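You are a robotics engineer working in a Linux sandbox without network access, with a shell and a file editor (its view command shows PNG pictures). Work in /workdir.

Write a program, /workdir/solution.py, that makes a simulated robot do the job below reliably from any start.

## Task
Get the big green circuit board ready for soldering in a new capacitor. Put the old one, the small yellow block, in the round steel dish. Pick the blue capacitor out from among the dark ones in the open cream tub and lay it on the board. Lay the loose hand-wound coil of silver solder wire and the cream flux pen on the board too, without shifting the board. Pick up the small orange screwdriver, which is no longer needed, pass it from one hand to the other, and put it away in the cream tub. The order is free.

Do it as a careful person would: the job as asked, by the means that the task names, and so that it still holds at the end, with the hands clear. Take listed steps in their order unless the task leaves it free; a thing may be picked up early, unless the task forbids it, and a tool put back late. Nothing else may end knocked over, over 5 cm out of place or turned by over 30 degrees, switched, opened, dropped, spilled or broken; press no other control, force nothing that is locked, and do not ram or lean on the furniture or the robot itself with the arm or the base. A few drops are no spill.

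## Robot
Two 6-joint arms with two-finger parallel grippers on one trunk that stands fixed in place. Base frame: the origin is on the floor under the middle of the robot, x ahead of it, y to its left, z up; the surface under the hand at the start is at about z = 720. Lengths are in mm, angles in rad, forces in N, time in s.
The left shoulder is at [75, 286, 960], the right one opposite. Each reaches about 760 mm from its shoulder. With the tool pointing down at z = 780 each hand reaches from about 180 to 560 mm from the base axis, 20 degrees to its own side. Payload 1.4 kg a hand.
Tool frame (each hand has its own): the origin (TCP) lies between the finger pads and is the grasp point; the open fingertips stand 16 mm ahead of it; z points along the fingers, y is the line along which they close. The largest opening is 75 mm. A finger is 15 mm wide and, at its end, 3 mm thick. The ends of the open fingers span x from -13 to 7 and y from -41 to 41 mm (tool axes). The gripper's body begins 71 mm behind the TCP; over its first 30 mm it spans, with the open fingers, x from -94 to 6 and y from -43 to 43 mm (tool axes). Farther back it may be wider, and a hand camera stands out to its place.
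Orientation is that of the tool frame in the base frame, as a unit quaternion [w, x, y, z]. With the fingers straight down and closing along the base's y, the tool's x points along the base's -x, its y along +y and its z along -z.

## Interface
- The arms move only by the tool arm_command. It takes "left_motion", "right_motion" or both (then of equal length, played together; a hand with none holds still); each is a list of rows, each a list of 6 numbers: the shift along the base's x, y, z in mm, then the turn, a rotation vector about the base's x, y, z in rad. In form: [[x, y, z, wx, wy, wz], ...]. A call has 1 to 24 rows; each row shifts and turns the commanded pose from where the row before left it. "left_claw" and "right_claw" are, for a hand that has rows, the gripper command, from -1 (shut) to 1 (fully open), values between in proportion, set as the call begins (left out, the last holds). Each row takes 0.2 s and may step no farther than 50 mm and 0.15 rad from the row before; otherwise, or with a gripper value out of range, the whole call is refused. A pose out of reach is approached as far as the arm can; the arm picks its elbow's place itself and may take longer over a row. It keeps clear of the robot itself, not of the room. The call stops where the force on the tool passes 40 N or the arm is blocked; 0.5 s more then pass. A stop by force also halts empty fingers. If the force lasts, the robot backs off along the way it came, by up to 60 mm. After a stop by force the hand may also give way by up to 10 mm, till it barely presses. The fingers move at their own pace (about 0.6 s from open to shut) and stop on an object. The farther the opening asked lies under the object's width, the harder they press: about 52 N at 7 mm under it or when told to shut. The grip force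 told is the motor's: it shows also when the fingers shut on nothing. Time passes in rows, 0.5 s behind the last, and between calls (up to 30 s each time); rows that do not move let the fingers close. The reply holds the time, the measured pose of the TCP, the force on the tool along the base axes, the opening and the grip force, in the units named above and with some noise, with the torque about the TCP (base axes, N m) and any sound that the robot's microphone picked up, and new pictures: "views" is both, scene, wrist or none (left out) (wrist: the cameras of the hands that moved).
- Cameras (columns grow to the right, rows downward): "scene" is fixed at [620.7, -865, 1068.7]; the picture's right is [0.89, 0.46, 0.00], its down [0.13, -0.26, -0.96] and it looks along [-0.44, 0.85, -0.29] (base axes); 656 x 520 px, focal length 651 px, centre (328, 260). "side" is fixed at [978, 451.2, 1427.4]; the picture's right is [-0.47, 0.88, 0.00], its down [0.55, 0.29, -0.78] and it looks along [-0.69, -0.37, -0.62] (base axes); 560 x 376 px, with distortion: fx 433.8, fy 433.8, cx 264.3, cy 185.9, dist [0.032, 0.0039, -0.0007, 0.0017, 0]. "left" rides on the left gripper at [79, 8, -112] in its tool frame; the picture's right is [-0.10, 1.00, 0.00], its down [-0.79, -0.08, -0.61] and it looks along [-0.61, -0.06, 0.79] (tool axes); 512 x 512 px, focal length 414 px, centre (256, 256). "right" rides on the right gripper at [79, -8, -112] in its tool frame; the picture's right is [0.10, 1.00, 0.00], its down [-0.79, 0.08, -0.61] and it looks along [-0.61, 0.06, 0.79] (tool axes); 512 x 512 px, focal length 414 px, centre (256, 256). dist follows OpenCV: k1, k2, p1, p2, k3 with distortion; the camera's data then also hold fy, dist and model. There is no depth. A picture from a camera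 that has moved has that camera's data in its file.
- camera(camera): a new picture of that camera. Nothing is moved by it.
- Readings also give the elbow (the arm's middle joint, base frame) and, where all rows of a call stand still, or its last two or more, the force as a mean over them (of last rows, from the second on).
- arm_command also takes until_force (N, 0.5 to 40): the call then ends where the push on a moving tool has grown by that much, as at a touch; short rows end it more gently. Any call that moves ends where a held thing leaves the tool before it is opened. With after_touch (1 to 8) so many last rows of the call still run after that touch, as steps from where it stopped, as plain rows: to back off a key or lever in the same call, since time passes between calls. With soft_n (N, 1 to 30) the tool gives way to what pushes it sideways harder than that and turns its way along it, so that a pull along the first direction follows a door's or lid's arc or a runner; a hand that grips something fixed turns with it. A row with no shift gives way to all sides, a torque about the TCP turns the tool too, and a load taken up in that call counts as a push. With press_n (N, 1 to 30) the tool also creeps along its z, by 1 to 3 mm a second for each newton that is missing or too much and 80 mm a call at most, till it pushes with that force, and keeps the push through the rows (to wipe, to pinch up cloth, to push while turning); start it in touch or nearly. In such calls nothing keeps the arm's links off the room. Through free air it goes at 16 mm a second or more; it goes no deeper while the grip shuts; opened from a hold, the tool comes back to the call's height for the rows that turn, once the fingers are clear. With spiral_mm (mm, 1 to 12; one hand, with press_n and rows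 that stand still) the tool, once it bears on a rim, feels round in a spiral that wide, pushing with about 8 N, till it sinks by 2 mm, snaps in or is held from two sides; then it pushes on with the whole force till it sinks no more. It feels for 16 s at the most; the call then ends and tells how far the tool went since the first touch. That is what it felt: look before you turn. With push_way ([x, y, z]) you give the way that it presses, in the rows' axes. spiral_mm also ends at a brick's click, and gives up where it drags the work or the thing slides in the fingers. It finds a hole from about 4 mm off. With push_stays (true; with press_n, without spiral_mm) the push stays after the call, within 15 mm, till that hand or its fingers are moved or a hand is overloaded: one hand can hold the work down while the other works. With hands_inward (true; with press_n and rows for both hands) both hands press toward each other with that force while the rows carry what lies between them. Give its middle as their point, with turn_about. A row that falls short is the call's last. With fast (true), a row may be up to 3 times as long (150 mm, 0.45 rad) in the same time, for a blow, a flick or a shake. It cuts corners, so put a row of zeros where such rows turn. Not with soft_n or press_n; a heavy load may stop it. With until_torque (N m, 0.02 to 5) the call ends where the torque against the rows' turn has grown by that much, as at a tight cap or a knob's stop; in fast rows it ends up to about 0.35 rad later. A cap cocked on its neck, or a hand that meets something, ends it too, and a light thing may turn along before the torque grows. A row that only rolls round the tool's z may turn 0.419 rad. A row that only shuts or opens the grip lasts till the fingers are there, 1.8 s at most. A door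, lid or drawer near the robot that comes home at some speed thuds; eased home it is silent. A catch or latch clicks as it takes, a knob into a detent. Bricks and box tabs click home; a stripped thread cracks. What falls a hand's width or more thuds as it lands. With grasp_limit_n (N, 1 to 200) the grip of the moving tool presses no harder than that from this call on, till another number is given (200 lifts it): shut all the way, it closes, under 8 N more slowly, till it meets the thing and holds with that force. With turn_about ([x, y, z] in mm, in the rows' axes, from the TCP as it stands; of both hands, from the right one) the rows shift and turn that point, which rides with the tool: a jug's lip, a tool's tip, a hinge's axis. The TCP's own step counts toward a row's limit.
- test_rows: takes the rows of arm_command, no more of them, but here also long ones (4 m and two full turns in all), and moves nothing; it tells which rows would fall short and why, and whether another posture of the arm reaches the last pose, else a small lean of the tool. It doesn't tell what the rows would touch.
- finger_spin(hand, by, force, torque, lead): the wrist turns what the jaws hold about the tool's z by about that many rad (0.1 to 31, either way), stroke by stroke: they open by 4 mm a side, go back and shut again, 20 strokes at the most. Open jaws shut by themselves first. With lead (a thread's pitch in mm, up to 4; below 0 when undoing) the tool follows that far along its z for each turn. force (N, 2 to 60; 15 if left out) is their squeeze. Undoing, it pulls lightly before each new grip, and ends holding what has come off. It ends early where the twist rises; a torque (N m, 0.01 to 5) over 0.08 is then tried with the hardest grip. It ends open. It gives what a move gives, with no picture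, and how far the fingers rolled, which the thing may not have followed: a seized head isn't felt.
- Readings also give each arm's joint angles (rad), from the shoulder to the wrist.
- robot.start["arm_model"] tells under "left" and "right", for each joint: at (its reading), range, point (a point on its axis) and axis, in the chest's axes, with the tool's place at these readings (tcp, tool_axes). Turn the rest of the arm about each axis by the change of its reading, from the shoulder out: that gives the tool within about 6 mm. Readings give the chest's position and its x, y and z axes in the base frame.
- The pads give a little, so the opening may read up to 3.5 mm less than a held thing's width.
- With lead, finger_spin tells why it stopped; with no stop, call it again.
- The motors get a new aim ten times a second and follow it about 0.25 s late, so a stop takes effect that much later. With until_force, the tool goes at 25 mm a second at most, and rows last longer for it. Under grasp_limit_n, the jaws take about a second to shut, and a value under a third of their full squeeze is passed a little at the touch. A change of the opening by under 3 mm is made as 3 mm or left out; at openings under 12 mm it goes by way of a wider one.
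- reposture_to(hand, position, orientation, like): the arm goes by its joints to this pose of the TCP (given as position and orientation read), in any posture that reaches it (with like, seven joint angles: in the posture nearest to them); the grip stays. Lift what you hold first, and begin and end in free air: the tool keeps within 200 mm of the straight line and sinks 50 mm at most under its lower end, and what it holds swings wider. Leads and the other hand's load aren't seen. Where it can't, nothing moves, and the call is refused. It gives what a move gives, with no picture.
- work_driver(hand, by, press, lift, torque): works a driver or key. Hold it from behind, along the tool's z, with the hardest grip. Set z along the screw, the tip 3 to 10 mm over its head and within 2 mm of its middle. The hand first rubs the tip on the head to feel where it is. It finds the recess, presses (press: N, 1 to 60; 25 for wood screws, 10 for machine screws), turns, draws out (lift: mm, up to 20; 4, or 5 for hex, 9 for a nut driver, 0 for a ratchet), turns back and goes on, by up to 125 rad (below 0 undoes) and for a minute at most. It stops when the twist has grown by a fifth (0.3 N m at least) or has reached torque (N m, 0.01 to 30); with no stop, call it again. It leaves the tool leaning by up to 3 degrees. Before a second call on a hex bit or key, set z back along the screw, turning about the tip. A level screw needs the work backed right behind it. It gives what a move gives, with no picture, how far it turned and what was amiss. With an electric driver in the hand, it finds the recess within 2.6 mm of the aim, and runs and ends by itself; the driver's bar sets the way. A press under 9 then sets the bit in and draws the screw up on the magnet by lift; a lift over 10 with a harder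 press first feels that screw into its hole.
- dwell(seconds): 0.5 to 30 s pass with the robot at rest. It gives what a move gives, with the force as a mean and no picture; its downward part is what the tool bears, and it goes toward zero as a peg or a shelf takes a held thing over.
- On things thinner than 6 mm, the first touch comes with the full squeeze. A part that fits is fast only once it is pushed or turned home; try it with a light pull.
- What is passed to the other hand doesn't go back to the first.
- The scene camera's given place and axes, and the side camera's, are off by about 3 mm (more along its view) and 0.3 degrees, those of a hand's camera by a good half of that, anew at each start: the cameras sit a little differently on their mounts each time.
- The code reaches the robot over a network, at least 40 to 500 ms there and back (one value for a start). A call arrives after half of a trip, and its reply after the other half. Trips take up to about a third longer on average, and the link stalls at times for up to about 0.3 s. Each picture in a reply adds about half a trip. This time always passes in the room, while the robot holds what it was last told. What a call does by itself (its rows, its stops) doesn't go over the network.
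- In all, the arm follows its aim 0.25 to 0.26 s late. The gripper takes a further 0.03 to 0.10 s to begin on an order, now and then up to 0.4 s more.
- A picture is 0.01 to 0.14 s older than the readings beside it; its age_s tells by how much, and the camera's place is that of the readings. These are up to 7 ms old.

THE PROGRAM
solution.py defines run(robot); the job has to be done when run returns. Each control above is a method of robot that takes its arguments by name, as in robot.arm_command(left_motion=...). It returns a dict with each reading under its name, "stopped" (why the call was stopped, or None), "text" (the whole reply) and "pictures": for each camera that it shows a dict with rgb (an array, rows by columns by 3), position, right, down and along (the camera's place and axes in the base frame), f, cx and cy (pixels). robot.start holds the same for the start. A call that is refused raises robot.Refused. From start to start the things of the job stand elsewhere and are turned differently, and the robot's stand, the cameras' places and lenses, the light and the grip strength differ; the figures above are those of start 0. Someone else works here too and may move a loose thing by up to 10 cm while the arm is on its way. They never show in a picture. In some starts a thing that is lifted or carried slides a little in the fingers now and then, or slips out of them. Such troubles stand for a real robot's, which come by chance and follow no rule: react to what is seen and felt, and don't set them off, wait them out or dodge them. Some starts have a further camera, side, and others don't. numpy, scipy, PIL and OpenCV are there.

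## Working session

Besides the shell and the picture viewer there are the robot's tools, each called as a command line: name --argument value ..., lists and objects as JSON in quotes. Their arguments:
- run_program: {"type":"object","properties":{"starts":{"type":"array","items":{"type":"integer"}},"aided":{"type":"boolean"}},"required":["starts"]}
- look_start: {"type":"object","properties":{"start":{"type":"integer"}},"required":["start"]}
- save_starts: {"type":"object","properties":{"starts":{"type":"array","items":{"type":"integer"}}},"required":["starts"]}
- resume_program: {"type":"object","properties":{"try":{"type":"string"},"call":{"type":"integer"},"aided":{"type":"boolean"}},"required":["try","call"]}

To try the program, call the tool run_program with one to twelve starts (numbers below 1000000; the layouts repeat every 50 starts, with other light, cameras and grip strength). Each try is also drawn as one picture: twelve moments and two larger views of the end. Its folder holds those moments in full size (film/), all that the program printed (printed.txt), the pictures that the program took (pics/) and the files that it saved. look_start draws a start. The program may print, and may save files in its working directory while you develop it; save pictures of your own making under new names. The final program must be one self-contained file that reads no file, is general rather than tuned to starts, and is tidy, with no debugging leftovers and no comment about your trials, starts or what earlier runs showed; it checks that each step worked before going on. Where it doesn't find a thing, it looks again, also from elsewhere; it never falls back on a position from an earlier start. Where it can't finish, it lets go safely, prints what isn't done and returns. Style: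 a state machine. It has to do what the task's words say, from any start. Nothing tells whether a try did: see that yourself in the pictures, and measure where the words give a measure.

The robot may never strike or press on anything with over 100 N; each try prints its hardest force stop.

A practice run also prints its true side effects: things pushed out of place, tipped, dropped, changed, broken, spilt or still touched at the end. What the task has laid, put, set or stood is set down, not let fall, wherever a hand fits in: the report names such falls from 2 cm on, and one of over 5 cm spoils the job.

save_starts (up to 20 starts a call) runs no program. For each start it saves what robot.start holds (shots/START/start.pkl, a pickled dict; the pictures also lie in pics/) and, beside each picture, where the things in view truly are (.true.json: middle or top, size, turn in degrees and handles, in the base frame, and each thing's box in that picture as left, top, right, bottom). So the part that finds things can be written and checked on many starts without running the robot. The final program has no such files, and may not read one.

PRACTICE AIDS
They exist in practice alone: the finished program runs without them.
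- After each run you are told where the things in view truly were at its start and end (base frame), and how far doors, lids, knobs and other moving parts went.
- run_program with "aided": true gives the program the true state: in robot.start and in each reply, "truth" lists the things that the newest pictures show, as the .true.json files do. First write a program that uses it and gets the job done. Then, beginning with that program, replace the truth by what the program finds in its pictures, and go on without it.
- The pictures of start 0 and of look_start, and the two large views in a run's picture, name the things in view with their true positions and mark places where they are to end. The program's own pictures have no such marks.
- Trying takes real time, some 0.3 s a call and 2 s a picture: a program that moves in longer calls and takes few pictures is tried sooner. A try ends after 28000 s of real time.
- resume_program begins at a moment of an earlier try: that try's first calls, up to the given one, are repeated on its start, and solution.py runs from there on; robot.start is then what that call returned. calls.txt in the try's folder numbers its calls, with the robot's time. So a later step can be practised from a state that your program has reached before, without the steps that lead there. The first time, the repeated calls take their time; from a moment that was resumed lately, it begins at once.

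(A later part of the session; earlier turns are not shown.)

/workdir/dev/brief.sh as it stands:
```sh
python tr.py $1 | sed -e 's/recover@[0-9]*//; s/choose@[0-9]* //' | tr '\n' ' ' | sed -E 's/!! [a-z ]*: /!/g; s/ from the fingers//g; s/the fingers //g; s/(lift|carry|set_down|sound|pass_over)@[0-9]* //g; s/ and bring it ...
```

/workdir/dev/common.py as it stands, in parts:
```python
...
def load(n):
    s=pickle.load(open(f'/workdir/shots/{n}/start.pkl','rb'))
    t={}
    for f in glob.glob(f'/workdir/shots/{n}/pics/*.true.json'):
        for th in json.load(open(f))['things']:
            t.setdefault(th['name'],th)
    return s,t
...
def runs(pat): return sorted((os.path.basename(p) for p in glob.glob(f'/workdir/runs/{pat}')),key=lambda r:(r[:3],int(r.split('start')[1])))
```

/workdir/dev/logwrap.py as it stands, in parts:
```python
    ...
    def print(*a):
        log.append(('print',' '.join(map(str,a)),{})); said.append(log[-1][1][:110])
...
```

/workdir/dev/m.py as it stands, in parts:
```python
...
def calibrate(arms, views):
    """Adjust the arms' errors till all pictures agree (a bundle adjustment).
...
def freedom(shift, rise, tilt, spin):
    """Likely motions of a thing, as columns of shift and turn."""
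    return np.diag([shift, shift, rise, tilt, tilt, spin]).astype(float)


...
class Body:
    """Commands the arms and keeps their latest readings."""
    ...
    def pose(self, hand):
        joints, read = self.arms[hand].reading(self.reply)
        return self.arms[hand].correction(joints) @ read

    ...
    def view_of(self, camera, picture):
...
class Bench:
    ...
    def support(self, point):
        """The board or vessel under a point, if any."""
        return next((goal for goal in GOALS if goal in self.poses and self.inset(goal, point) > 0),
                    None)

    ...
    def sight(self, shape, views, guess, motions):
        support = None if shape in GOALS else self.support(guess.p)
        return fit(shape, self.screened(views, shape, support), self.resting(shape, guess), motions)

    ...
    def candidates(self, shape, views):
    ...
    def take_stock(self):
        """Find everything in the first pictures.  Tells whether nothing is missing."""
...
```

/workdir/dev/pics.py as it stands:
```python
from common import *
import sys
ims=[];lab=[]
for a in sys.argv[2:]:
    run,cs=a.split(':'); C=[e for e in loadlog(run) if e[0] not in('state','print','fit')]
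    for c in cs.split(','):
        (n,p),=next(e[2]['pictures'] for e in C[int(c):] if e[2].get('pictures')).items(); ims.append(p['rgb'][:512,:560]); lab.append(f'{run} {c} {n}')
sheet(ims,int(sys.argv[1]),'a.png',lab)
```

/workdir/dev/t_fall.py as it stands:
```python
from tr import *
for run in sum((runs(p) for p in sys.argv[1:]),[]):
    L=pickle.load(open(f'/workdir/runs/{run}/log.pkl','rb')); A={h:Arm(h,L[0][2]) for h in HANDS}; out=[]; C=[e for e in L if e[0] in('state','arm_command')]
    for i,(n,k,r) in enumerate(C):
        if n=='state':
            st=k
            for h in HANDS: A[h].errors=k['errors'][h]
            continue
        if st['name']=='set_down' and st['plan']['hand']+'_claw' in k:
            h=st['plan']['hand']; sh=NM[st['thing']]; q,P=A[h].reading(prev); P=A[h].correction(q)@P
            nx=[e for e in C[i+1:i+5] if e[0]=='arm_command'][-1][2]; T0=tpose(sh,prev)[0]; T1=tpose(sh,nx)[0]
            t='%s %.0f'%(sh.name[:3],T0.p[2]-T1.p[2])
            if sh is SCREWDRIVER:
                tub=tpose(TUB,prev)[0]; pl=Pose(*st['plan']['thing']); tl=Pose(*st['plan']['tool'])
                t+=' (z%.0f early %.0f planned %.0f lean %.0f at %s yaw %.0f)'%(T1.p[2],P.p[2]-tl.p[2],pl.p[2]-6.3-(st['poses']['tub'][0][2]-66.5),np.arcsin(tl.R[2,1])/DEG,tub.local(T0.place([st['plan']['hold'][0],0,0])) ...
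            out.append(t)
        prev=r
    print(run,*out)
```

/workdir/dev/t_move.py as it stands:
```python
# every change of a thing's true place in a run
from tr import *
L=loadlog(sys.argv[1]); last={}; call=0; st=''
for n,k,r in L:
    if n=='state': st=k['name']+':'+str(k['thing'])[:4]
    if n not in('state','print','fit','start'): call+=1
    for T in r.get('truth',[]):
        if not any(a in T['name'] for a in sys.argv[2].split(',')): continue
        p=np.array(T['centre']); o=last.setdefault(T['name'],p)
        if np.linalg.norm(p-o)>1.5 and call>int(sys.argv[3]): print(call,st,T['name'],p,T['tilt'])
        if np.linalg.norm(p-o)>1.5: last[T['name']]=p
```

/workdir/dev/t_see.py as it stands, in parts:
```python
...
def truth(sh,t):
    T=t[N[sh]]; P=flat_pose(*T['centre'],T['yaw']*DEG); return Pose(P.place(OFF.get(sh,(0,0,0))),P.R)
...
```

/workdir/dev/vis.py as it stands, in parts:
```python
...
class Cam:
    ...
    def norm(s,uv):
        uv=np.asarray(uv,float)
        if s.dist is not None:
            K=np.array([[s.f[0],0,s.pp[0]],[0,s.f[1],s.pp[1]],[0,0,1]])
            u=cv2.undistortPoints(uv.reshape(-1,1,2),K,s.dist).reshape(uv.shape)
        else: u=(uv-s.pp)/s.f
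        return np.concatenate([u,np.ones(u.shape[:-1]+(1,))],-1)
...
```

run_program --starts '[57,74,75,76,77,78,79,80,81,82,83,84]' --aided true

```text
start 57: the program ran to its end; ended at 396 s after 197 calls; force stops 0; side effects: none; picture: runs/020_start57/film.png
truly, at the start (base frame, mm): yellow film capacitor middle [475.0, -367.0, 727.0], turned -120.0 degrees; steel dish middle [555.0, -220.0, 745.0], turned -155.0 degrees; blue film capacitor middle [288.0, -65.0, 752.0], turned -36.0 degrees; green circuit board middle [375.0, 223.0, 731.0], turned -1.0 degrees; hand coil of solder middle [528.0, 276.0, 728.0], turned -73.0 degrees; flux pen middle [388.0, -287.0, 728.0], turned 180.0 degrees; orange screwdriver middle [277.0, -374.0, 726.0], turned -62.0 degrees; open parts tub middle [325.0, -88.0, 755.0], turned -77.0 degrees; black one microfarad capacitor middle [376.0, -90.0, 752.0], turned 6.0 degrees; black one-point-five microfarad capacitor middle [315.0, -130.0, 730.0], turned 14.0 degrees; black eight microfarad capacitor middle [279.0, -73.0, 733.0], turned -76.0 degrees; brown four microfarad capacitor middle [365.0, -41.0, 755.0], turned -4.0 degrees; black point-three microfarad capacitor middle [318.0, -58.0, 732.0], turned -74.0 degrees; black two microfarad capacitor middle [380.0, -93.0, 733.0], turned 9.0 degrees; brown five microfarad capacitor middle [365.0, -51.0, 734.0], turned 4.0 degrees; black wire offcut middle [523.0, -264.0, 726.0]
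truly, at the end (base frame, mm): yellow film capacitor middle [559.0, -220.0, 736.0], turned -49.0 degrees; steel dish middle [555.0, -220.0, 745.0], turned -154.0 degrees; blue film capacitor middle [368.0, 201.0, 754.0], turned -130.0 degrees; green circuit board middle [375.0, 223.0, 731.0], turned -1.0 degrees; hand coil of solder middle [353.0, 304.0, 756.0], turned -160.0 degrees; flux pen middle [402.0, 128.0, 749.0], turned -98.0 degrees; orange screwdriver middle [341.0, -150.0, 729.0], turned 14.0 degrees; open parts tub middle [325.0, -88.0, 755.0], turned -77.0 degrees; forty-seven ohm resistor middle [550.0, 493.0, 725.0], turned -82.0 degrees; rusty flat file middle [615.0, -444.0, 726.0], turned 164.0 degrees; black wire offcut middle [523.0, -264.0, 726.0]; board brush middle [609.0, 565.0, 728.0], turned 2.0 degrees; red screwdriver middle [713.0, -418.0, 736.0], turned -6.0 degrees; black one-point-five microfarad capacitor middle [317.0, -130.0, 730.0], turned 13.0 degrees; grey wire offcut middle [666.0, -551.0, 725.0]; terminal strip middle [677.0, -431.0, 730.0], turned -85.0 degrees
truly, parts that move: long-nose pliers handle turns from 0 (shut) to 32 (open) degrees: -0 at the start, -0 to -0 on the way, -0 at the end; wire strippers handle turns from 0 (shut) to 32 (open) degrees: -0 at the start, -0 to -0 on the way, -0 at the end; crocodile clip jaw turns from 0 (shut) to 24 (open) degrees: -0 at the start, -0 to -0 on the way, -0 at the end; solder pump button slides from 0 (shut) to 3 (open) mm: -0 at the start, -0 to -0 on the way, -0 at the end
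270 MB 0 []

start 74: the program ran to its end; ended at 358 s after 193 calls; force stops 0; side effects: none; picture: runs/020_start74/film.png
truly, at the start (base frame, mm): yellow film capacitor middle [481.0, -309.0, 727.0], turned -95.0 degrees; steel dish middle [614.0, -204.0, 747.0], turned -77.0 degrees; blue film capacitor middle [310.0, -168.0, 752.0], turned 38.0 degrees; green circuit board middle [417.0, 176.0, 731.0], turned 11.0 degrees; hand coil of solder middle [605.0, 308.0, 728.0], turned -92.0 degrees; flux pen middle [339.0, -345.0, 728.0], turned 173.0 degrees; orange screwdriver middle [528.0, -339.0, 726.0], turned 84.0 degrees; open parts tub middle [343.0, -139.0, 755.0], turned -3.0 degrees; black eight microfarad capacitor middle [316.0, -179.0, 733.0], turned -2.0 degrees; brown four microfarad capacitor middle [309.0, -88.0, 755.0], turned 70.0 degrees; black one-point-five microfarad capacitor middle [381.0, -160.0, 730.0], turned 88.0 degrees; black point-three microfarad capacitor middle [312.0, -137.0, 732.0], turned 0.0 degrees; black one microfarad capacitor middle [359.0, -90.0, 752.0], turned 80.0 degrees; brown five microfarad capacitor middle [318.0, -91.0, 734.0], turned 78.0 degrees; black two microfarad capacitor middle [362.0, -87.0, 733.0], turned 83.0 degrees; black wire offcut middle [573.0, -264.0, 726.0]
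truly, at the end (base frame, mm): yellow film capacitor middle [617.0, -208.0, 737.0], turned -94.0 degrees; steel dish middle [614.0, -204.0, 747.0], turned -77.0 degrees; blue film capacitor middle [414.0, 192.0, 757.0], turned 93.0 degrees; green circuit board middle [417.0, 176.0, 731.0], turned 11.0 degrees; hand coil of solder middle [376.0, 260.0, 757.0], turned -175.0 degrees; flux pen middle [405.0, 81.0, 747.0], turned -88.0 degrees; orange screwdriver middle [367.0, -131.0, 729.0], turned 72.0 degrees; open parts tub middle [343.0, -139.0, 755.0], turned -3.0 degrees; forty-seven ohm resistor middle [600.0, 493.0, 725.0], turned -82.0 degrees; black eight microfarad capacitor middle [315.0, -180.0, 733.0], turned -2.0 degrees; black one-point-five microfarad capacitor middle [383.0, -161.0, 730.0], turned 84.0 degrees; black point-three microfarad capacitor middle [312.0, -137.0, 732.0], turned 0.0 degrees; black wire offcut middle [573.0, -264.0, 726.0]; green nine-volt battery middle [670.0, 498.0, 728.0], turned -100.0 degrees; board brush middle [659.0, 565.0, 728.0], turned 2.0 degrees; rusty flat file middle [665.0, -444.0, 726.0], turned 164.0 degrees
truly, parts that move: solder pump button slides from 0 (shut) to 3 (open) mm: -0 at the start, -0 to -0 on the way, -0 at the end; long-nose pliers handle turns from 0 (shut) to 32 (open) degrees: -0 at the start, -0 to -0 on the way, -0 at the end; solder pump plunger slides from 0 (shut) to 32 (open) mm: -0 at the start, -0 to -0 on the way, -0 at the end; crocodile clip jaw turns from 0 (shut) to 24 (open) degrees: -0 at the start, -0 to -0 on the way, -0 at the end
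269 MB 0 []

start 75: the program ran to its end; ended at 369 s after 195 calls; force stops 0; side effects: none; picture: runs/020_start75/film.png
truly, at the start (base frame, mm): yellow film capacitor middle [429.0, -209.0, 727.0], turned -19.0 degrees; steel dish middle [570.0, -172.0, 745.0], turned 91.0 degrees; blue film capacitor middle [416.0, -13.0, 752.0], turned -145.0 degrees; green circuit board middle [343.0, 362.0, 731.0], turned 10.0 degrees; hand coil of solder middle [543.0, 382.0, 728.0], turned -99.0 degrees; flux pen middle [333.0, -267.0, 728.0], turned -77.0 degrees; orange screwdriver middle [436.0, -341.0, 726.0], turned -45.0 degrees; open parts tub middle [382.0, -40.0, 755.0], turned 174.0 degrees; black one-point-five microfarad capacitor middle [346.0, -17.0, 730.0], turned -95.0 degrees; black eight microfarad capacitor middle [411.0, -2.0, 733.0], turned 175.0 degrees; black one microfarad capacitor middle [364.0, -88.0, 752.0], turned -103.0 degrees; black point-three microfarad capacitor middle [413.0, -44.0, 732.0], turned 177.0 degrees; brown four microfarad capacitor middle [413.0, -93.0, 755.0], turned -113.0 degrees; black two microfarad capacitor middle [360.0, -91.0, 733.0], turned -100.0 degrees; red test probe middle [530.0, 24.0, 731.0], turned -74.0 degrees; ring magnifier middle [566.0, 172.0, 732.0], turned -90.0 degrees
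truly, at the end (base frame, mm): yellow film capacitor middle [567.0, -170.0, 735.0], turned 50.0 degrees; steel dish middle [570.0, -172.0, 744.0], turned 91.0 degrees; blue film capacitor middle [339.0, 357.0, 755.0], turned -106.0 degrees; green circuit board middle [343.0, 363.0, 731.0], turned 10.0 degrees; hand coil of solder middle [350.0, 440.0, 757.0], turned -19.0 degrees; flux pen middle [337.0, 252.0, 746.0], turned -106.0 degrees; orange screwdriver middle [361.0, -41.0, 729.0], turned -114.0 degrees; open parts tub middle [382.0, -40.0, 755.0], turned 174.0 degrees; forty-seven ohm resistor middle [550.0, 543.0, 725.0], turned -82.0 degrees; rusty flat file middle [615.0, -394.0, 726.0], turned 164.0 degrees; green nine-volt battery middle [620.0, 548.0, 728.0], turned -100.0 degrees; board brush middle [609.0, 615.0, 728.0], turned 2.0 degrees; red screwdriver middle [713.0, -368.0, 736.0], turned -6.0 degrees; copper wire coil middle [646.0, 386.0, 775.0], turned -72.0 degrees; black wire offcut middle [523.0, -214.0, 726.0]; grey wire offcut middle [666.0, -501.0, 725.0]
truly, parts that move: wire strippers handle turns from 0 (shut) to 32 (open) degrees: -0 at the start, -0 to -0 on the way, -0 at the end; long-nose pliers handle turns from 0 (shut) to 32 (open) degrees: -0 at the start, -0 to -0 on the way, -0 at the end; solder pump button slides from 0 (shut) to 3 (open) mm: -0 at the start, -0 to -0 on the way, -0 at the end
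270 MB 0 []

start 76: the program ran to its end; ended at 420 s after 222 calls; force stops 0; side effects: none; picture: runs/020_start76/film.png
truly, at the start (base frame, mm): yellow film capacitor middle [477.0, -305.0, 727.0], turned 29.0 degrees; steel dish middle [566.0, -190.0, 744.0], turned 78.0 degrees; blue film capacitor middle [271.0, -137.0, 752.0], turned 46.0 degrees; green circuit board middle [330.0, 310.0, 731.0], turned 167.0 degrees; hand coil of solder middle [553.0, 333.0, 728.0], turned -99.0 degrees; flux pen middle [298.0, -274.0, 728.0], turned 149.0 degrees; orange screwdriver middle [340.0, -410.0, 726.0], turned -160.0 degrees; open parts tub middle [299.0, -104.0, 755.0], turned 5.0 degrees; brown four microfarad capacitor middle [258.0, -58.0, 755.0], turned 78.0 degrees; black one microfarad capacitor middle [308.0, -54.0, 752.0], turned 88.0 degrees; black two microfarad capacitor middle [311.0, -50.0, 733.0], turned 91.0 degrees; brown five microfarad capacitor middle [267.0, -59.0, 734.0], turned 86.0 degrees; black point-three microfarad capacitor middle [268.0, -106.0, 732.0], turned 8.0 degrees; black one-point-five microfarad capacitor middle [339.0, -119.0, 730.0], turned 96.0 degrees; black eight microfarad capacitor middle [278.0, -147.0, 733.0], turned 6.0 degrees; red test probe middle [530.0, 24.0, 731.0], turned -74.0 degrees
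truly, at the end (base frame, mm): yellow film capacitor middle [565.0, -192.0, 735.0], turned 38.0 degrees; steel dish middle [566.0, -190.0, 744.0], turned 78.0 degrees; blue film capacitor middle [333.0, 328.0, 755.0], turned -119.0 degrees; green circuit board middle [330.0, 310.0, 731.0], turned 167.0 degrees; hand coil of solder middle [328.0, 390.0, 746.0], turned -155.0 degrees; flux pen middle [310.0, 227.0, 761.0], turned -121.0 degrees; orange screwdriver middle [319.0, -100.0, 740.0], turned 89.0 degrees; open parts tub middle [299.0, -104.0, 755.0], turned 5.0 degrees; forty-seven ohm resistor middle [550.0, 543.0, 725.0], turned -82.0 degrees; green nine-volt battery middle [620.0, 548.0, 728.0], turned -100.0 degrees; board brush middle [609.0, 615.0, 728.0], turned 2.0 degrees; rusty flat file middle [615.0, -394.0, 726.0], turned 164.0 degrees; copper wire coil middle [646.0, 386.0, 775.0], turned -72.0 degrees; black eight microfarad capacitor middle [272.0, -145.0, 733.0], turned 3.0 degrees; red screwdriver middle [713.0, -368.0, 736.0], turned -6.0 degrees; grey cable hank middle [648.0, 364.0, 749.0], turned -73.0 degrees
truly, parts that move: long-nose pliers handle turns from 0 (shut) to 32 (open) degrees: -0 at the start, -0 to -0 on the way, -0 at the end; wire strippers handle turns from 0 (shut) to 32 (open) degrees: -0 at the start, -0 to -0 on the way, -0 at the end; crocodile clip jaw turns from 0 (shut) to 24 (open) degrees: -0 at the start, -0 to -0 on the way, -0 at the end; solder pump button slides from 0 (shut) to 3 (open) mm: -0 at the start, -0 to -0 on the way, -0 at the end
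267 MB 1 ['coil of solder: it has shifted']

start 77: the program ran to its end; ended at 359 s after 194 calls; force stops 0; side effects: none; picture: runs/020_start77/film.png
truly, at the start (base frame, mm): yellow film capacitor middle [398.0, -227.0, 727.0], turned -104.0 degrees; steel dish middle [568.0, -188.0, 744.0], turned 8.0 degrees; blue film capacitor middle [310.0, -57.0, 752.0], turned -56.0 degrees; green circuit board middle [342.0, 227.0, 731.0], turned -16.0 degrees; hand coil of solder middle [541.0, 304.0, 728.0], turned -90.0 degrees; flux pen middle [283.0, -249.0, 728.0], turned 141.0 degrees; orange screwdriver middle [261.0, -396.0, 726.0], turned 123.0 degrees; open parts tub middle [336.0, -91.0, 755.0], turned -97.0 degrees; black one microfarad capacitor middle [383.0, -110.0, 752.0], turned -14.0 degrees; black one-point-five microfarad capacitor middle [312.0, -127.0, 730.0], turned -6.0 degrees; brown four microfarad capacitor middle [390.0, -61.0, 755.0], turned -24.0 degrees; black two microfarad capacitor middle [386.0, -114.0, 733.0], turned -11.0 degrees; black eight microfarad capacitor middle [298.0, -61.0, 733.0], turned -96.0 degrees; black point-three microfarad capacitor middle [340.0, -61.0, 732.0], turned -94.0 degrees; brown five microfarad capacitor middle [386.0, -69.0, 734.0], turned -16.0 degrees; black wire offcut middle [523.0, -214.0, 726.0]
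truly, at the end (base frame, mm): yellow film capacitor middle [569.0, -190.0, 735.0], turned -134.0 degrees; steel dish middle [568.0, -188.0, 744.0], turned 8.0 degrees; blue film capacitor middle [341.0, 225.0, 756.0], turned -111.0 degrees; green circuit board middle [342.0, 227.0, 731.0], turned -16.0 degrees; hand coil of solder middle [379.0, 291.0, 757.0], turned -50.0 degrees; flux pen middle [306.0, 124.0, 746.0], turned -140.0 degrees; orange screwdriver middle [339.0, -118.0, 738.0], turned 143.0 degrees; open parts tub middle [336.0, -91.0, 755.0], turned -96.0 degrees; forty-seven ohm resistor middle [550.0, 543.0, 725.0], turned -82.0 degrees; rusty flat file middle [615.0, -394.0, 726.0], turned 164.0 degrees; green nine-volt battery middle [620.0, 548.0, 728.0], turned -100.0 degrees; board brush middle [609.0, 615.0, 728.0], turned 2.0 degrees; copper wire coil middle [646.0, 386.0, 775.0], turned -72.0 degrees; red screwdriver middle [713.0, -368.0, 736.0], turned -6.0 degrees; black wire offcut middle [523.0, -214.0, 726.0]; black one-point-five microfarad capacitor middle [315.0, -134.0, 730.0], turned -7.0 degrees
truly, parts that move: long-nose pliers handle turns from 0 (shut) to 32 (open) degrees: -0 at the start, -0 to -0 on the way, -0 at the end; wire strippers handle turns from 0 (shut) to 32 (open) degrees: -0 at the start, -0 to -0 on the way, -0 at the end; solder pump button slides from 0 (shut) to 3 (open) mm: -0 at the start, -0 to -0 on the way, -0 at the end
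270 MB 0 []

start 78: the program ran to its end; ended at 374 s after 195 calls; force stops 0; side effects: none; picture: runs/020_start78/film.png
truly, at the start (base frame, mm): yellow film capacitor middle [458.0, -225.0, 727.0], turned 23.0 degrees; steel dish middle [553.0, -142.0, 744.0], turned -88.0 degrees; blue film capacitor middle [340.0, 1.0, 752.0], turned -49.0 degrees; green circuit board middle [327.0, 286.0, 731.0], turned -11.0 degrees; hand coil of solder middle [539.0, 438.0, 728.0], turned 108.0 degrees; flux pen middle [322.0, -227.0, 728.0], turned 59.0 degrees; orange screwdriver middle [405.0, -415.0, 726.0], turned 1.0 degrees; open parts tub middle [370.0, -30.0, 755.0], turned -90.0 degrees; black eight microfarad capacitor middle [329.0, -5.0, 733.0], turned -89.0 degrees; brown four microfarad capacitor middle [420.0, 6.0, 755.0], turned -17.0 degrees; black point-three microfarad capacitor middle [371.0, 1.0, 732.0], turned -87.0 degrees; brown five microfarad capacitor middle [417.0, -3.0, 734.0], turned -9.0 degrees; black one microfarad capacitor middle [419.0, -44.0, 752.0], turned -7.0 degrees; black one-point-five microfarad capacitor middle [351.0, -69.0, 730.0], turned 1.0 degrees; black two microfarad capacitor middle [423.0, -47.0, 733.0], turned -4.0 degrees; red test probe middle [530.0, 74.0, 731.0], turned -74.0 degrees
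truly, at the end (base frame, mm): yellow film capacitor middle [551.0, -141.0, 735.0], turned 44.0 degrees; steel dish middle [553.0, -142.0, 744.0], turned -88.0 degrees; blue film capacitor middle [323.0, 301.0, 757.0], turned -34.0 degrees; green circuit board middle [327.0, 286.0, 731.0], turned -11.0 degrees; hand coil of solder middle [316.0, 379.0, 757.0], turned 157.0 degrees; flux pen middle [300.0, 197.0, 747.0], turned 57.0 degrees; orange screwdriver middle [375.0, -49.0, 740.0], turned -12.0 degrees; open parts tub middle [370.0, -30.0, 755.0], turned -90.0 degrees; forty-seven ohm resistor middle [550.0, 593.0, 725.0], turned -82.0 degrees; copper wire coil middle [646.0, 436.0, 775.0], turned -72.0 degrees; green nine-volt battery middle [620.0, 598.0, 728.0], turned -100.0 degrees; rusty flat file middle [615.0, -344.0, 726.0], turned 164.0 degrees; grey wire coil middle [652.0, 388.0, 775.0], turned -63.0 degrees; grey cable hank middle [648.0, 414.0, 749.0], turned -73.0 degrees; board brush middle [609.0, 665.0, 728.0], turned 2.0 degrees; red screwdriver middle [713.0, -318.0, 736.0], turned -6.0 degrees
truly, parts that move: solder pump button slides from 0 (shut) to 3 (open) mm: -0 at the start, -0 to -0 on the way, -0 at the end; wire strippers handle turns from 0 (shut) to 32 (open) degrees: -0 at the start, -0 to -0 on the way, -0 at the end; long-nose pliers handle turns from 0 (shut) to 32 (open) degrees: -0 at the start, -0 to -0 on the way, -0 at the end
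269 MB 0 []

start 79: the program ran to its end; ended at 378 s after 193 calls; force stops 0; side effects: none; picture: runs/020_start79/film.png
truly, at the start (base frame, mm): yellow film capacitor middle [469.0, -316.0, 727.0], turned 55.0 degrees; steel dish middle [537.0, -206.0, 744.0], turned 89.0 degrees; blue film capacitor middle [340.0, -49.0, 752.0], turned -49.0 degrees; green circuit board middle [336.0, 234.0, 731.0], turned 15.0 degrees; hand coil of solder middle [536.0, 289.0, 728.0], turned -92.0 degrees; flux pen middle [270.0, -336.0, 728.0], turned -147.0 degrees; orange screwdriver middle [425.0, -386.0, 726.0], turned 2.0 degrees; open parts tub middle [370.0, -80.0, 755.0], turned -90.0 degrees; black eight microfarad capacitor middle [329.0, -55.0, 733.0], turned -89.0 degrees; black point-three microfarad capacitor middle [371.0, -49.0, 732.0], turned -87.0 degrees; brown four microfarad capacitor middle [420.0, -44.0, 755.0], turned -17.0 degrees; brown five microfarad capacitor middle [417.0, -53.0, 734.0], turned -9.0 degrees; black one microfarad capacitor middle [419.0, -94.0, 752.0], turned -7.0 degrees; black one-point-five microfarad capacitor middle [351.0, -119.0, 730.0], turned 1.0 degrees; black two microfarad capacitor middle [423.0, -97.0, 733.0], turned -4.0 degrees; red test probe middle [530.0, 24.0, 731.0], turned -74.0 degrees
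truly, at the end (base frame, mm): yellow film capacitor middle [535.0, -207.0, 735.0], turned -17.0 degrees; steel dish middle [537.0, -206.0, 744.0], turned 89.0 degrees; blue film capacitor middle [329.0, 252.0, 757.0], turned -90.0 degrees; green circuit board middle [336.0, 234.0, 731.0], turned 15.0 degrees; hand coil of solder middle [285.0, 320.0, 757.0], turned -170.0 degrees; flux pen middle [340.0, 142.0, 747.0], turned -77.0 degrees; orange screwdriver middle [378.0, -101.0, 740.0], turned -8.0 degrees; open parts tub middle [370.0, -80.0, 755.0], turned -90.0 degrees; forty-seven ohm resistor middle [550.0, 543.0, 725.0], turned -82.0 degrees; green nine-volt battery middle [620.0, 548.0, 728.0], turned -100.0 degrees; rusty flat file middle [615.0, -394.0, 726.0], turned 164.0 degrees; board brush middle [609.0, 615.0, 728.0], turned 2.0 degrees; copper wire coil middle [646.0, 386.0, 775.0], turned -72.0 degrees; red screwdriver middle [713.0, -368.0, 736.0], turned -6.0 degrees; black wire offcut middle [523.0, -214.0, 726.0]; grey cable hank middle [648.0, 364.0, 749.0], turned -73.0 degrees
truly, parts that move: long-nose pliers handle turns from 0 (shut) to 32 (open) degrees: -0 at the start, -0 to -0 on the way, -0 at the end; wire strippers handle turns from 0 (shut) to 32 (open) degrees: -0 at the start, -0 to -0 on the way, -0 at the end; solder pump button slides from 0 (shut) to 3 (open) mm: -0 at the start, -0 to -0 on the way, -0 at the end
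272 MB 0 []

start 80: the program ran to its end; ended at 373 s after 202 calls; force stops 0; side effects: none; picture: runs/020_start80/film.png
truly, at the start (base frame, mm): yellow film capacitor middle [385.0, -265.0, 727.0], turned 36.0 degrees; steel dish middle [557.0, -226.0, 744.0], turned 45.0 degrees; blue film capacitor middle [264.0, -69.0, 752.0], turned -46.0 degrees; green circuit board middle [339.0, 221.0, 731.0], turned 174.0 degrees; hand coil of solder middle [529.0, 380.0, 728.0], turned 93.0 degrees; flux pen middle [233.0, -338.0, 728.0], turned 89.0 degrees; orange screwdriver middle [328.0, -448.0, 726.0], turned -70.0 degrees; open parts tub middle [296.0, -99.0, 755.0], turned -87.0 degrees; black one microfarad capacitor middle [346.0, -110.0, 752.0], turned -4.0 degrees; brown four microfarad capacitor middle [344.0, -60.0, 755.0], turned -14.0 degrees; black one-point-five microfarad capacitor middle [279.0, -139.0, 730.0], turned 4.0 degrees; black two microfarad capacitor middle [349.0, -113.0, 733.0], turned -1.0 degrees; black eight microfarad capacitor middle [254.0, -76.0, 733.0], turned -86.0 degrees; black point-three microfarad capacitor middle [295.0, -68.0, 732.0], turned -84.0 degrees; brown five microfarad capacitor middle [342.0, -69.0, 734.0], turned -6.0 degrees; red test probe middle [530.0, -26.0, 731.0], turned -74.0 degrees
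truly, at the end (base frame, mm): yellow film capacitor middle [559.0, -229.0, 735.0], turned 5.0 degrees; steel dish middle [557.0, -226.0, 744.0], turned 45.0 degrees; blue film capacitor middle [324.0, 211.0, 757.0], turned -123.0 degrees; green circuit board middle [339.0, 221.0, 731.0], turned 174.0 degrees; hand coil of solder middle [369.0, 334.0, 742.0], turned 34.0 degrees; flux pen middle [330.0, 136.0, 761.0], turned -123.0 degrees; orange screwdriver middle [301.0, -156.0, 729.0], turned -172.0 degrees; open parts tub middle [296.0, -99.0, 755.0], turned -87.0 degrees; forty-seven ohm resistor middle [550.0, 493.0, 725.0], turned -82.0 degrees; rusty flat file middle [615.0, -444.0, 726.0], turned 164.0 degrees; black wire offcut middle [523.0, -264.0, 726.0]; green nine-volt battery middle [620.0, 498.0, 728.0], turned -100.0 degrees; board brush middle [609.0, 565.0, 728.0], turned 2.0 degrees; red screwdriver middle [713.0, -418.0, 736.0], turned -6.0 degrees; black one-point-five microfarad capacitor middle [279.0, -139.0, 730.0], turned 4.0 degrees; copper wire coil middle [646.0, 336.0, 775.0], turned -72.0 degrees
truly, parts that move: long-nose pliers handle turns from 0 (shut) to 32 (open) degrees: -0 at the start, -0 to -0 on the way, -0 at the end; wire strippers handle turns from 0 (shut) to 32 (open) degrees: -0 at the start, -0 to -0 on the way, -0 at the end; solder pump button slides from 0 (shut) to 3 (open) mm: -0 at the start, -0 to -0 on the way, -0 at the end
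268 MB 0 []

start 81: the program ran to its end; ended at 413 s after 207 calls; force stops 0; side effects: none; picture: runs/020_start81/film.png
truly, at the start (base frame, mm): yellow film capacitor middle [425.0, -323.0, 727.0], turned -73.0 degrees; steel dish middle [551.0, -248.0, 744.0], turned 65.0 degrees; blue film capacitor middle [341.0, -50.0, 752.0], turned -123.0 degrees; green circuit board middle [356.0, 295.0, 731.0], turned 166.0 degrees; hand coil of solder middle [561.0, 259.0, 728.0], turned -87.0 degrees; flux pen middle [286.0, -267.0, 728.0], turned 161.0 degrees; orange screwdriver middle [453.0, -493.0, 726.0], turned 89.0 degrees; open parts tub middle [319.0, -88.0, 755.0], turned -164.0 degrees; black one microfarad capacitor middle [320.0, -139.0, 752.0], turned -81.0 degrees; brown four microfarad capacitor middle [368.0, -126.0, 755.0], turned -91.0 degrees; black two microfarad capacitor middle [317.0, -143.0, 733.0], turned -78.0 degrees; brown five microfarad capacitor middle [358.0, -126.0, 734.0], turned -83.0 degrees; black eight microfarad capacitor middle [332.0, -42.0, 733.0], turned -163.0 degrees; black one-point-five microfarad capacitor middle [277.0, -80.0, 730.0], turned -73.0 degrees; black point-three microfarad capacitor middle [349.0, -80.0, 732.0], turned -161.0 degrees; black wire offcut middle [523.0, -264.0, 726.0]
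truly, at the end (base frame, mm): yellow film capacitor middle [548.0, -254.0, 735.0], turned 24.0 degrees; steel dish middle [551.0, -248.0, 744.0], turned 65.0 degrees; blue film capacitor middle [363.0, 313.0, 755.0], turned 66.0 degrees; green circuit board middle [356.0, 295.0, 731.0], turned 166.0 degrees; hand coil of solder middle [358.0, 374.0, 746.0], turned -148.0 degrees; flux pen middle [332.0, 213.0, 761.0], turned -128.0 degrees; open parts tub middle [319.0, -88.0, 755.0], turned -164.0 degrees; forty-seven ohm resistor middle [550.0, 493.0, 725.0], turned -82.0 degrees; rusty flat file middle [615.0, -444.0, 726.0], turned 164.0 degrees; black wire offcut middle [523.0, -264.0, 726.0]; board brush middle [609.0, 565.0, 728.0], turned 2.0 degrees; red screwdriver middle [713.0, -418.0, 736.0], turned -6.0 degrees; black one microfarad capacitor middle [320.0, -139.0, 752.0], turned -82.0 degrees; black two microfarad capacitor middle [317.0, -144.0, 733.0], turned -78.0 degrees; brown four microfarad capacitor middle [368.0, -126.0, 755.0], turned -91.0 degrees; brown five microfarad capacitor middle [358.0, -126.0, 734.0], turned -83.0 degrees
truly, parts that move: long-nose pliers handle turns from 0 (shut) to 32 (open) degrees: -0 at the start, -0 to -0 on the way, -0 at the end; solder pump button slides from 0 (shut) to 3 (open) mm: -0 at the start, -0 to -0 on the way, -0 at the end; wire strippers handle turns from 0 (shut) to 32 (open) degrees: -0 at the start, -0 to -0 on the way, -0 at the end
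271 MB 0 []

start 82: the program ran to its end; ended at 334 s after 192 calls; force stops 0; side effects: none; picture: runs/020_start82/film.png
truly, at the start (base frame, mm): yellow film capacitor middle [428.0, -311.0, 727.0], turned 84.0 degrees; steel dish middle [575.0, -207.0, 744.0], turned 82.0 degrees; blue film capacitor middle [344.0, -95.0, 752.0], turned 123.0 degrees; green circuit board middle [331.0, 277.0, 731.0], turned 19.0 degrees; hand coil of solder middle [551.0, 434.0, 728.0], turned -103.0 degrees; flux pen middle [388.0, -242.0, 728.0], turned 94.0 degrees; orange screwdriver middle [294.0, -443.0, 726.0], turned 91.0 degrees; open parts tub middle [318.0, -60.0, 755.0], turned 83.0 degrees; black one microfarad capacitor middle [271.0, -40.0, 752.0], turned 165.0 degrees; brown four microfarad capacitor middle [264.0, -90.0, 755.0], turned 155.0 degrees; black two microfarad capacitor middle [268.0, -36.0, 733.0], turned 168.0 degrees; black one-point-five microfarad capacitor middle [342.0, -24.0, 730.0], turned 173.0 degrees; brown five microfarad capacitor middle [267.0, -81.0, 734.0], turned 163.0 degrees; black point-three microfarad capacitor middle [313.0, -91.0, 732.0], turned 85.0 degrees; black eight microfarad capacitor middle [355.0, -90.0, 733.0], turned 83.0 degrees; red test probe middle [530.0, 24.0, 731.0], turned -74.0 degrees
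truly, at the end (base frame, mm): yellow film capacitor middle [575.0, -208.0, 735.0], turned 94.0 degrees; steel dish middle [575.0, -207.0, 744.0], turned 82.0 degrees; blue film capacitor middle [322.0, 295.0, 757.0], turned 100.0 degrees; green circuit board middle [331.0, 277.0, 731.0], turned 19.0 degrees; hand coil of solder middle [272.0, 362.0, 757.0], turned -171.0 degrees; flux pen middle [343.0, 183.0, 747.0], turned 97.0 degrees; orange screwdriver middle [316.0, -38.0, 740.0], turned 160.0 degrees; open parts tub middle [318.0, -60.0, 755.0], turned 83.0 degrees; forty-seven ohm resistor middle [550.0, 543.0, 725.0], turned -82.0 degrees; rusty flat file middle [615.0, -394.0, 726.0], turned 164.0 degrees; board brush middle [609.0, 615.0, 728.0], turned 2.0 degrees; copper wire coil middle [646.0, 386.0, 775.0], turned -72.0 degrees; red screwdriver middle [713.0, -368.0, 736.0], turned -6.0 degrees; black wire offcut middle [523.0, -214.0, 726.0]; grey cable hank middle [648.0, 364.0, 749.0], turned -73.0 degrees; grey wire coil middle [652.0, 338.0, 775.0], turned -63.0 degrees
truly, parts that move: long-nose pliers handle turns from 0 (shut) to 32 (open) degrees: -0 at the start, -0 to -0 on the way, -0 at the end; wire strippers handle turns from 0 (shut) to 32 (open) degrees: -0 at the start, -0 to -0 on the way, -0 at the end; crocodile clip jaw turns from 0 (shut) to 24 (open) degrees: -0 at the start, -0 to -0 on the way, -0 at the end; solder pump button slides from 0 (shut) to 3 (open) mm: -0 at the start, -0 to -0 on the way, -0 at the end
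269 MB 0 []

start 83: the program ran to its end; ended at 458 s after 229 calls; force stops 1, the hardest at 40 N; side effects: none; picture: runs/020_start83/film.png
truly, at the start (base frame, mm): yellow film capacitor middle [353.0, -161.0, 727.0], turned -167.0 degrees; steel dish middle [564.0, -104.0, 747.0], turned -77.0 degrees; blue film capacitor middle [369.0, 26.0, 752.0], turned -117.0 degrees; green circuit board middle [300.0, 298.0, 731.0], turned 176.0 degrees; hand coil of solder middle [532.0, 427.0, 728.0], turned 62.0 degrees; flux pen middle [292.0, -255.0, 728.0], turned -146.0 degrees; orange screwdriver middle [310.0, -340.0, 726.0], turned 7.0 degrees; open parts tub middle [352.0, -14.0, 755.0], turned -157.0 degrees; black one microfarad capacitor middle [359.0, -65.0, 752.0], turned -75.0 degrees; brown four microfarad capacitor middle [405.0, -46.0, 755.0], turned -85.0 degrees; black two microfarad capacitor middle [356.0, -69.0, 733.0], turned -72.0 degrees; brown five microfarad capacitor middle [395.0, -47.0, 734.0], turned -77.0 degrees; black one-point-five microfarad capacitor middle [309.0, -11.0, 730.0], turned -67.0 degrees; black eight microfarad capacitor middle [360.0, 33.0, 733.0], turned -157.0 degrees; black point-three microfarad capacitor middle [381.0, -3.0, 732.0], turned -155.0 degrees; black wire offcut middle [523.0, -164.0, 726.0]
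truly, at the end (base frame, mm): yellow film capacitor middle [568.0, -101.0, 738.0], turned 135.0 degrees; steel dish middle [564.0, -104.0, 747.0], turned -77.0 degrees; blue film capacitor middle [304.0, 316.0, 755.0], turned -112.0 degrees; green circuit board middle [300.0, 298.0, 731.0], turned 176.0 degrees; hand coil of solder middle [291.0, 405.0, 744.0], turned 131.0 degrees; flux pen middle [263.0, 202.0, 763.0], turned -130.0 degrees; orange screwdriver middle [335.0, -18.0, 739.0], turned -78.0 degrees; open parts tub middle [352.0, -14.0, 755.0], turned -157.0 degrees; forty-seven ohm resistor middle [550.0, 593.0, 725.0], turned -82.0 degrees; copper wire coil middle [646.0, 436.0, 775.0], turned -72.0 degrees; green nine-volt battery middle [620.0, 598.0, 728.0], turned -100.0 degrees; grey wire coil middle [652.0, 388.0, 775.0], turned -63.0 degrees; grey cable hank middle [648.0, 414.0, 749.0], turned -73.0 degrees; rusty flat file middle [615.0, -344.0, 726.0], turned 164.0 degrees; board brush middle [609.0, 665.0, 728.0], turned 2.0 degrees; red screwdriver middle [713.0, -318.0, 736.0], turned -6.0 degrees
truly, parts that move: long-nose pliers handle turns from 0 (shut) to 32 (open) degrees: -0 at the start, -0 to -0 on the way, -0 at the end; solder pump button slides from 0 (shut) to 3 (open) mm: -0 at the start, -0 to -0 on the way, -0 at the end
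343 MB 1 ['screwdriver: it has shifted']

start 84: the program ran to its end; ended at 357 s after 195 calls; force stops 0; side effects: none; picture: runs/020_start84/film.png
truly, at the start (base frame, mm): yellow film capacitor middle [474.0, -237.0, 727.0], turned -63.0 degrees; steel dish middle [556.0, -197.0, 744.0], turned -85.0 degrees; blue film capacitor middle [403.0, -43.0, 752.0], turned -141.0 degrees; green circuit board middle [321.0, 260.0, 731.0], turned 179.0 degrees; hand coil of solder middle [540.0, 359.0, 728.0], turned 66.0 degrees; flux pen middle [311.0, -248.0, 728.0], turned 100.0 degrees; orange screwdriver middle [393.0, -346.0, 726.0], turned -168.0 degrees; open parts tub middle [371.0, -72.0, 755.0], turned 178.0 degrees; black one microfarad capacitor middle [356.0, -121.0, 752.0], turned -99.0 degrees; brown four microfarad capacitor middle [406.0, -123.0, 755.0], turned -109.0 degrees; black two microfarad capacitor middle [352.0, -124.0, 733.0], turned -96.0 degrees; brown five microfarad capacitor middle [397.0, -120.0, 734.0], turned -101.0 degrees; black one-point-five microfarad capacitor middle [333.0, -52.0, 730.0], turned -91.0 degrees; black point-three microfarad capacitor middle [402.0, -74.0, 732.0], turned -179.0 degrees; black eight microfarad capacitor middle [397.0, -32.0, 733.0], turned 179.0 degrees; black wire offcut middle [523.0, -214.0, 726.0]
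truly, at the end (base frame, mm): yellow film capacitor middle [564.0, -200.0, 735.0], turned -96.0 degrees; steel dish middle [556.0, -197.0, 744.0], turned -85.0 degrees; blue film capacitor middle [324.0, 285.0, 754.0], turned 102.0 degrees; green circuit board middle [321.0, 260.0, 731.0], turned 179.0 degrees; hand coil of solder middle [349.0, 355.0, 743.0], turned -3.0 degrees; flux pen middle [302.0, 173.0, 762.0], turned 72.0 degrees; orange screwdriver middle [347.0, -83.0, 729.0], turned -117.0 degrees; open parts tub middle [371.0, -72.0, 755.0], turned 178.0 degrees; forty-seven ohm resistor middle [550.0, 543.0, 725.0], turned -82.0 degrees; rusty flat file middle [615.0, -394.0, 726.0], turned 164.0 degrees; green nine-volt battery middle [620.0, 548.0, 728.0], turned -100.0 degrees; board brush middle [609.0, 615.0, 728.0], turned 2.0 degrees; copper wire coil middle [646.0, 386.0, 775.0], turned -72.0 degrees; red screwdriver middle [713.0, -368.0, 736.0], turned -6.0 degrees; black wire offcut middle [523.0, -214.0, 726.0]; black one microfarad capacitor middle [356.0, -121.0, 752.0], turned -99.0 degrees
truly, parts that move: long-nose pliers handle turns from 0 (shut) to 32 (open) degrees: -0 at the start, -0 to -0 on the way, -0 at the end; solder pump button slides from 0 (shut) to 3 (open) mm: -0 at the start, -0 to -0 on the way, -0 at the end
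269 MB 0 []
```

```bash
cd /workdir/dev; python t_move.py 020_start81 orange 160 | tail -2; sh brief.sh 020_start83; python t_pass.py '020*' | cut -c1-130; python t_fall.py '020*' | cut -c1-90; python tr.py 020_start83 0 | grep -v " fit " | grep -B3 -A2 "stopped"; python t_move.py 020_start83 orange 0 | head -2
```

```text
179 set_down:scre orange screwdriver [294. -93. 750.] 90
181 set_down:scre orange screwdriver [299. -86. 738.] 133
survey@0 survey@21 aim:yell@42 grasp@47 check@64 aim:coil@70 grasp@78 check@95 aim:blue@100 grasp@104 check@120 aim:flux@125 grasp@130 check@149 aim:scre@154 !shifted find:scre@160 aim:scre@170 grasp@174 check@204 review@210 finish@228 

20_start57 scr hold -50 -1 pitch   0  20 lean  -0 tips [-10  10   4] gap 19 push [-0.1 -0.  -0.1] close [ 0.7 -0.4  0.1] w 12.2
20_start74 scr hold -14 -1 pitch  25  10 lean  -0 tips [-52  10   5] gap 15 push [0.  0.2 0. ] close [ 0.1  2.1 -0.2] w 12.7
20_start75 scr hold -14 +1 pitch  20  20 lean  -0 tips [-56 -10   3] gap 12 push [-0.1 -0.2  0.2] close [ 0.1  1.1 -0.5] w 12.6
20_start76 flu hold -38 -1 pitch  10  20 lean   0 tips [ 2 11  3] gap 14 push [-0.   0.  -0.1] close [ 0.7  4.9 -0.5] w 11.6
20_start76 scr hold -14 -1 pitch  20  20 lean  -0 tips [-55  11   2] gap 12 push [-0.1 -0.1  0.1] close [ 1.8  3.1 -0.7] w 12.6
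20_start77 scr hold -50 -1 pitch  10  20 lean  -0 tips [-11   9   3] gap 15 push [-0.1  0.2 -0.5] close [ 0.8  3.8 -0.9] w 12.3
20_start78 scr hold -14 +1 pitch  20  20 lean  -0 tips [-55 -11   3] gap 11 push [-0.   0.2 -0.1] close [ 0.  -1.4 -0.7] w 12.6
20_start79 scr hold -14 +1 pitch  20  20 lean  -0 tips [-56 -10   4] gap 12 push [ 0.2  0.1 -0.2] close [ 0.3  0.8 -0.8] w 12.8
20_start80 scr hold -50 +1 pitch  20  10 lean   0 tips [-14  -9   4] gap 11 push [-0.   0.1 -0.1] close [ 0.6  3.1 -0.5] w 12.5
20_start81 flu hold -38 -1 pitch  10  20 lean  -0 tips [ 2 11  4] gap 15 push [ 0.  -0.1 -0.1] close [ 1.1  0.6 -0.1] w 11.6
20_start81 scr hold -14 +1 pitch  -0  20 lean   0 tips [-53  -8   3] gap 17 push [-0.2 -0.2 -0.1] close [-0.5 -0.3 -0.5] w 12.4
20_start82 scr hold -14 -1 pitch  20  20 lean   0 tips [-57  12   3] gap 13 push [ 0.  -0.1 -0.1] close [ 0.4  3.6 -0.1] w 12.5
20_start83 scr hold -14 +1 pitch   0  20 lean   0 tips [-53 -11   4] gap 17 push [ 0.3  0.  -0.2] close [1.  2.6 0. ] w 12.4
20_start84 scr hold -14 -1 pitch  20  10 lean  -0 tips [-51  11   4] gap 10 push [-0.1 -0.1 -0. ] close [ 1.2  0.5 -0.7] w 12.6
020_start57 yel 6 coi 7 blu 6 flu 0 scr 16 (z729 early 8 planned 12 lean 10 at [ 57. -10.]
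020_start74 yel 7 coi 4 blu 7 flu 2 scr 26 (z729 early 20 planned 11 lean 10 at [ -9. -39.
020_start75 yel 7 coi 3 blu 8 flu 0 scr 14 (z729 early 6 planned 12 lean -10 at [  5. -50.
020_start76 yel 9 coi 3 blu 6 flu 10 scr 6 (z740 early 5 planned 14 lean 20 at [ 13. -52.]
020_start77 yel 7 coi 5 blu 5 flu 7 scr 12 (z738 early 12 planned 12 lean 10 at [34.  9.] 
020_start78 yel 3 coi 2 blu 5 flu 2 scr 6 (z740 early 5 planned 14 lean -20 at [  7. -48.]
020_start79 yel 6 coi 7 blu 7 flu 6 scr 7 (z740 early 6 planned 14 lean -20 at [ 10. -46.]
020_start80 yel 4 coi 2 blu 2 flu 5 scr 13 (z729 early 6 planned 11 lean 10 at [53. 12.] y
020_start81 yel 6 coi 3 blu 5 flu 6 scr 12 (z738 early 16 planned 14 lean -20 at [  3. -50
020_start82 yel 9 coi 5 blu 10 flu 4 scr 3 (z740 early 6 planned 12 lean 10 at [  8. -50.]
020_start83 yel 8 coi 5 blu 6 flu 7 scr 16 (z739 early 14 planned 14 lean -20 at [  2. -51
020_start84 yel 8 coi 4 blu 5 flu 0 scr 21 (z729 early 14 planned 11 lean 10 at [  2. -37.
132 r 5 (-0 0 -15) uf -> (313.3 -239.2 752.9) F (-0 -0 3) w42.9  T(292 -255 728)
133 r 5 (-0 -0 -17) uf -> (313.6 -239.4 737.2) F (-1 -1 6) w42.9  T(292 -255 728)
134 r 3 (1 0 -5) uf -> (313.7 -239.8 736.5) F (-5 -1 14) w42.7  T(292 -255 728)
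135 r 2 (0 0 0)  -> (315.6 -240.4 736.3) F (0 1 0) w32.4 stopped in row 1 (right hand): the force on the tool passed its limit  T(295 -260 728)
136 r 2 (0 0 0)  -> (315.7 -240.7 736.1) F (-0 0 1) w18.1  T(293 -258 728)
== lift flux pen None
158 aim:scre orange screwdriver [ 328. -433.  726.] 0
178 grasp:scre orange screwdriver [ 328. -436.  727.] 1
```

```bash
cd /workdir/dev; cat > t_sv.py <<'E'
import sys,pickle
from common import *; import m
from t_see import truth, N
for run in runs(sys.argv[1]):
    L=pickle.load(open(f'/workdir/runs/{run}/log.pkl','rb'))[:24]; T={}
    for n,k,r in L:
        for p in r.get('pictures',{}).values(): p['rgb']=cv2.imdecode(p['rgb'],1)
        for t in r.get('truth',[]): T.setdefault(t['name'],t)
    b=m.Body(type('R',(),{'start':L[0][2]})); V=[]
    for n,k,r in L:
        if 'left_position' in r: b.reply=r
        for c,p in r.get('pictures',{}).items(): V.append(b.view_of(c,p))
    c=m.calibrate(list(b.arms.values()),V); B=m.Bench(); B.first_views=V; B.take_stock(); out=[]
    off=np.median([B.poses[sh].p-truth(sh,T).p for sh in B.poses],axis=0)
    for sh in N:
        P=truth(sh,T); best=[0,0]; ag=0
        for g,score in B.candidates(sh,V):
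            s=B.sight(sh,V,g,m.freedom(20,15 if sh not in m.GOALS and B.support(g.p) is m.TUB else 4,0.1*(sh in(m.BOARD,m.DISH)),.5))
            wrong=int(np.linalg.norm(s.pose.p-off-P.p)>15); merit=score*s.agreement*min(s.amount,1.5)/1.5
            if (not wrong or s.agreement>.4 and s.amount>.6) and merit>best[wrong]:
                best[wrong]=merit
                if not wrong: ag=s.agreement
        out.append('%s %2.0f a%2.0f %2.0f/%-2.0f'%(sh.name[:3],np.linalg.norm(B.poses[sh].p-off-P.p) if sh in B.poses else -1,100*ag,100*best[0],100*best[1]))
    print('%3s'%run[9:],*c,'|'.join(out),flush=True)
E
python t_sv.py 020_start83; python pics.py 3 020_start83:2,3,5,6,8,9
```

```text
 83 1202 321 yel  0 a93 78/0 |blu  1 a91 73/0 |coi  1 a92 59/11|flu -1 a39 25/0 |scr  1 a77 36/20|ste  2 a91 66/0 |tub  1 a88 50/0 |cir  6 a79 51/6 
```

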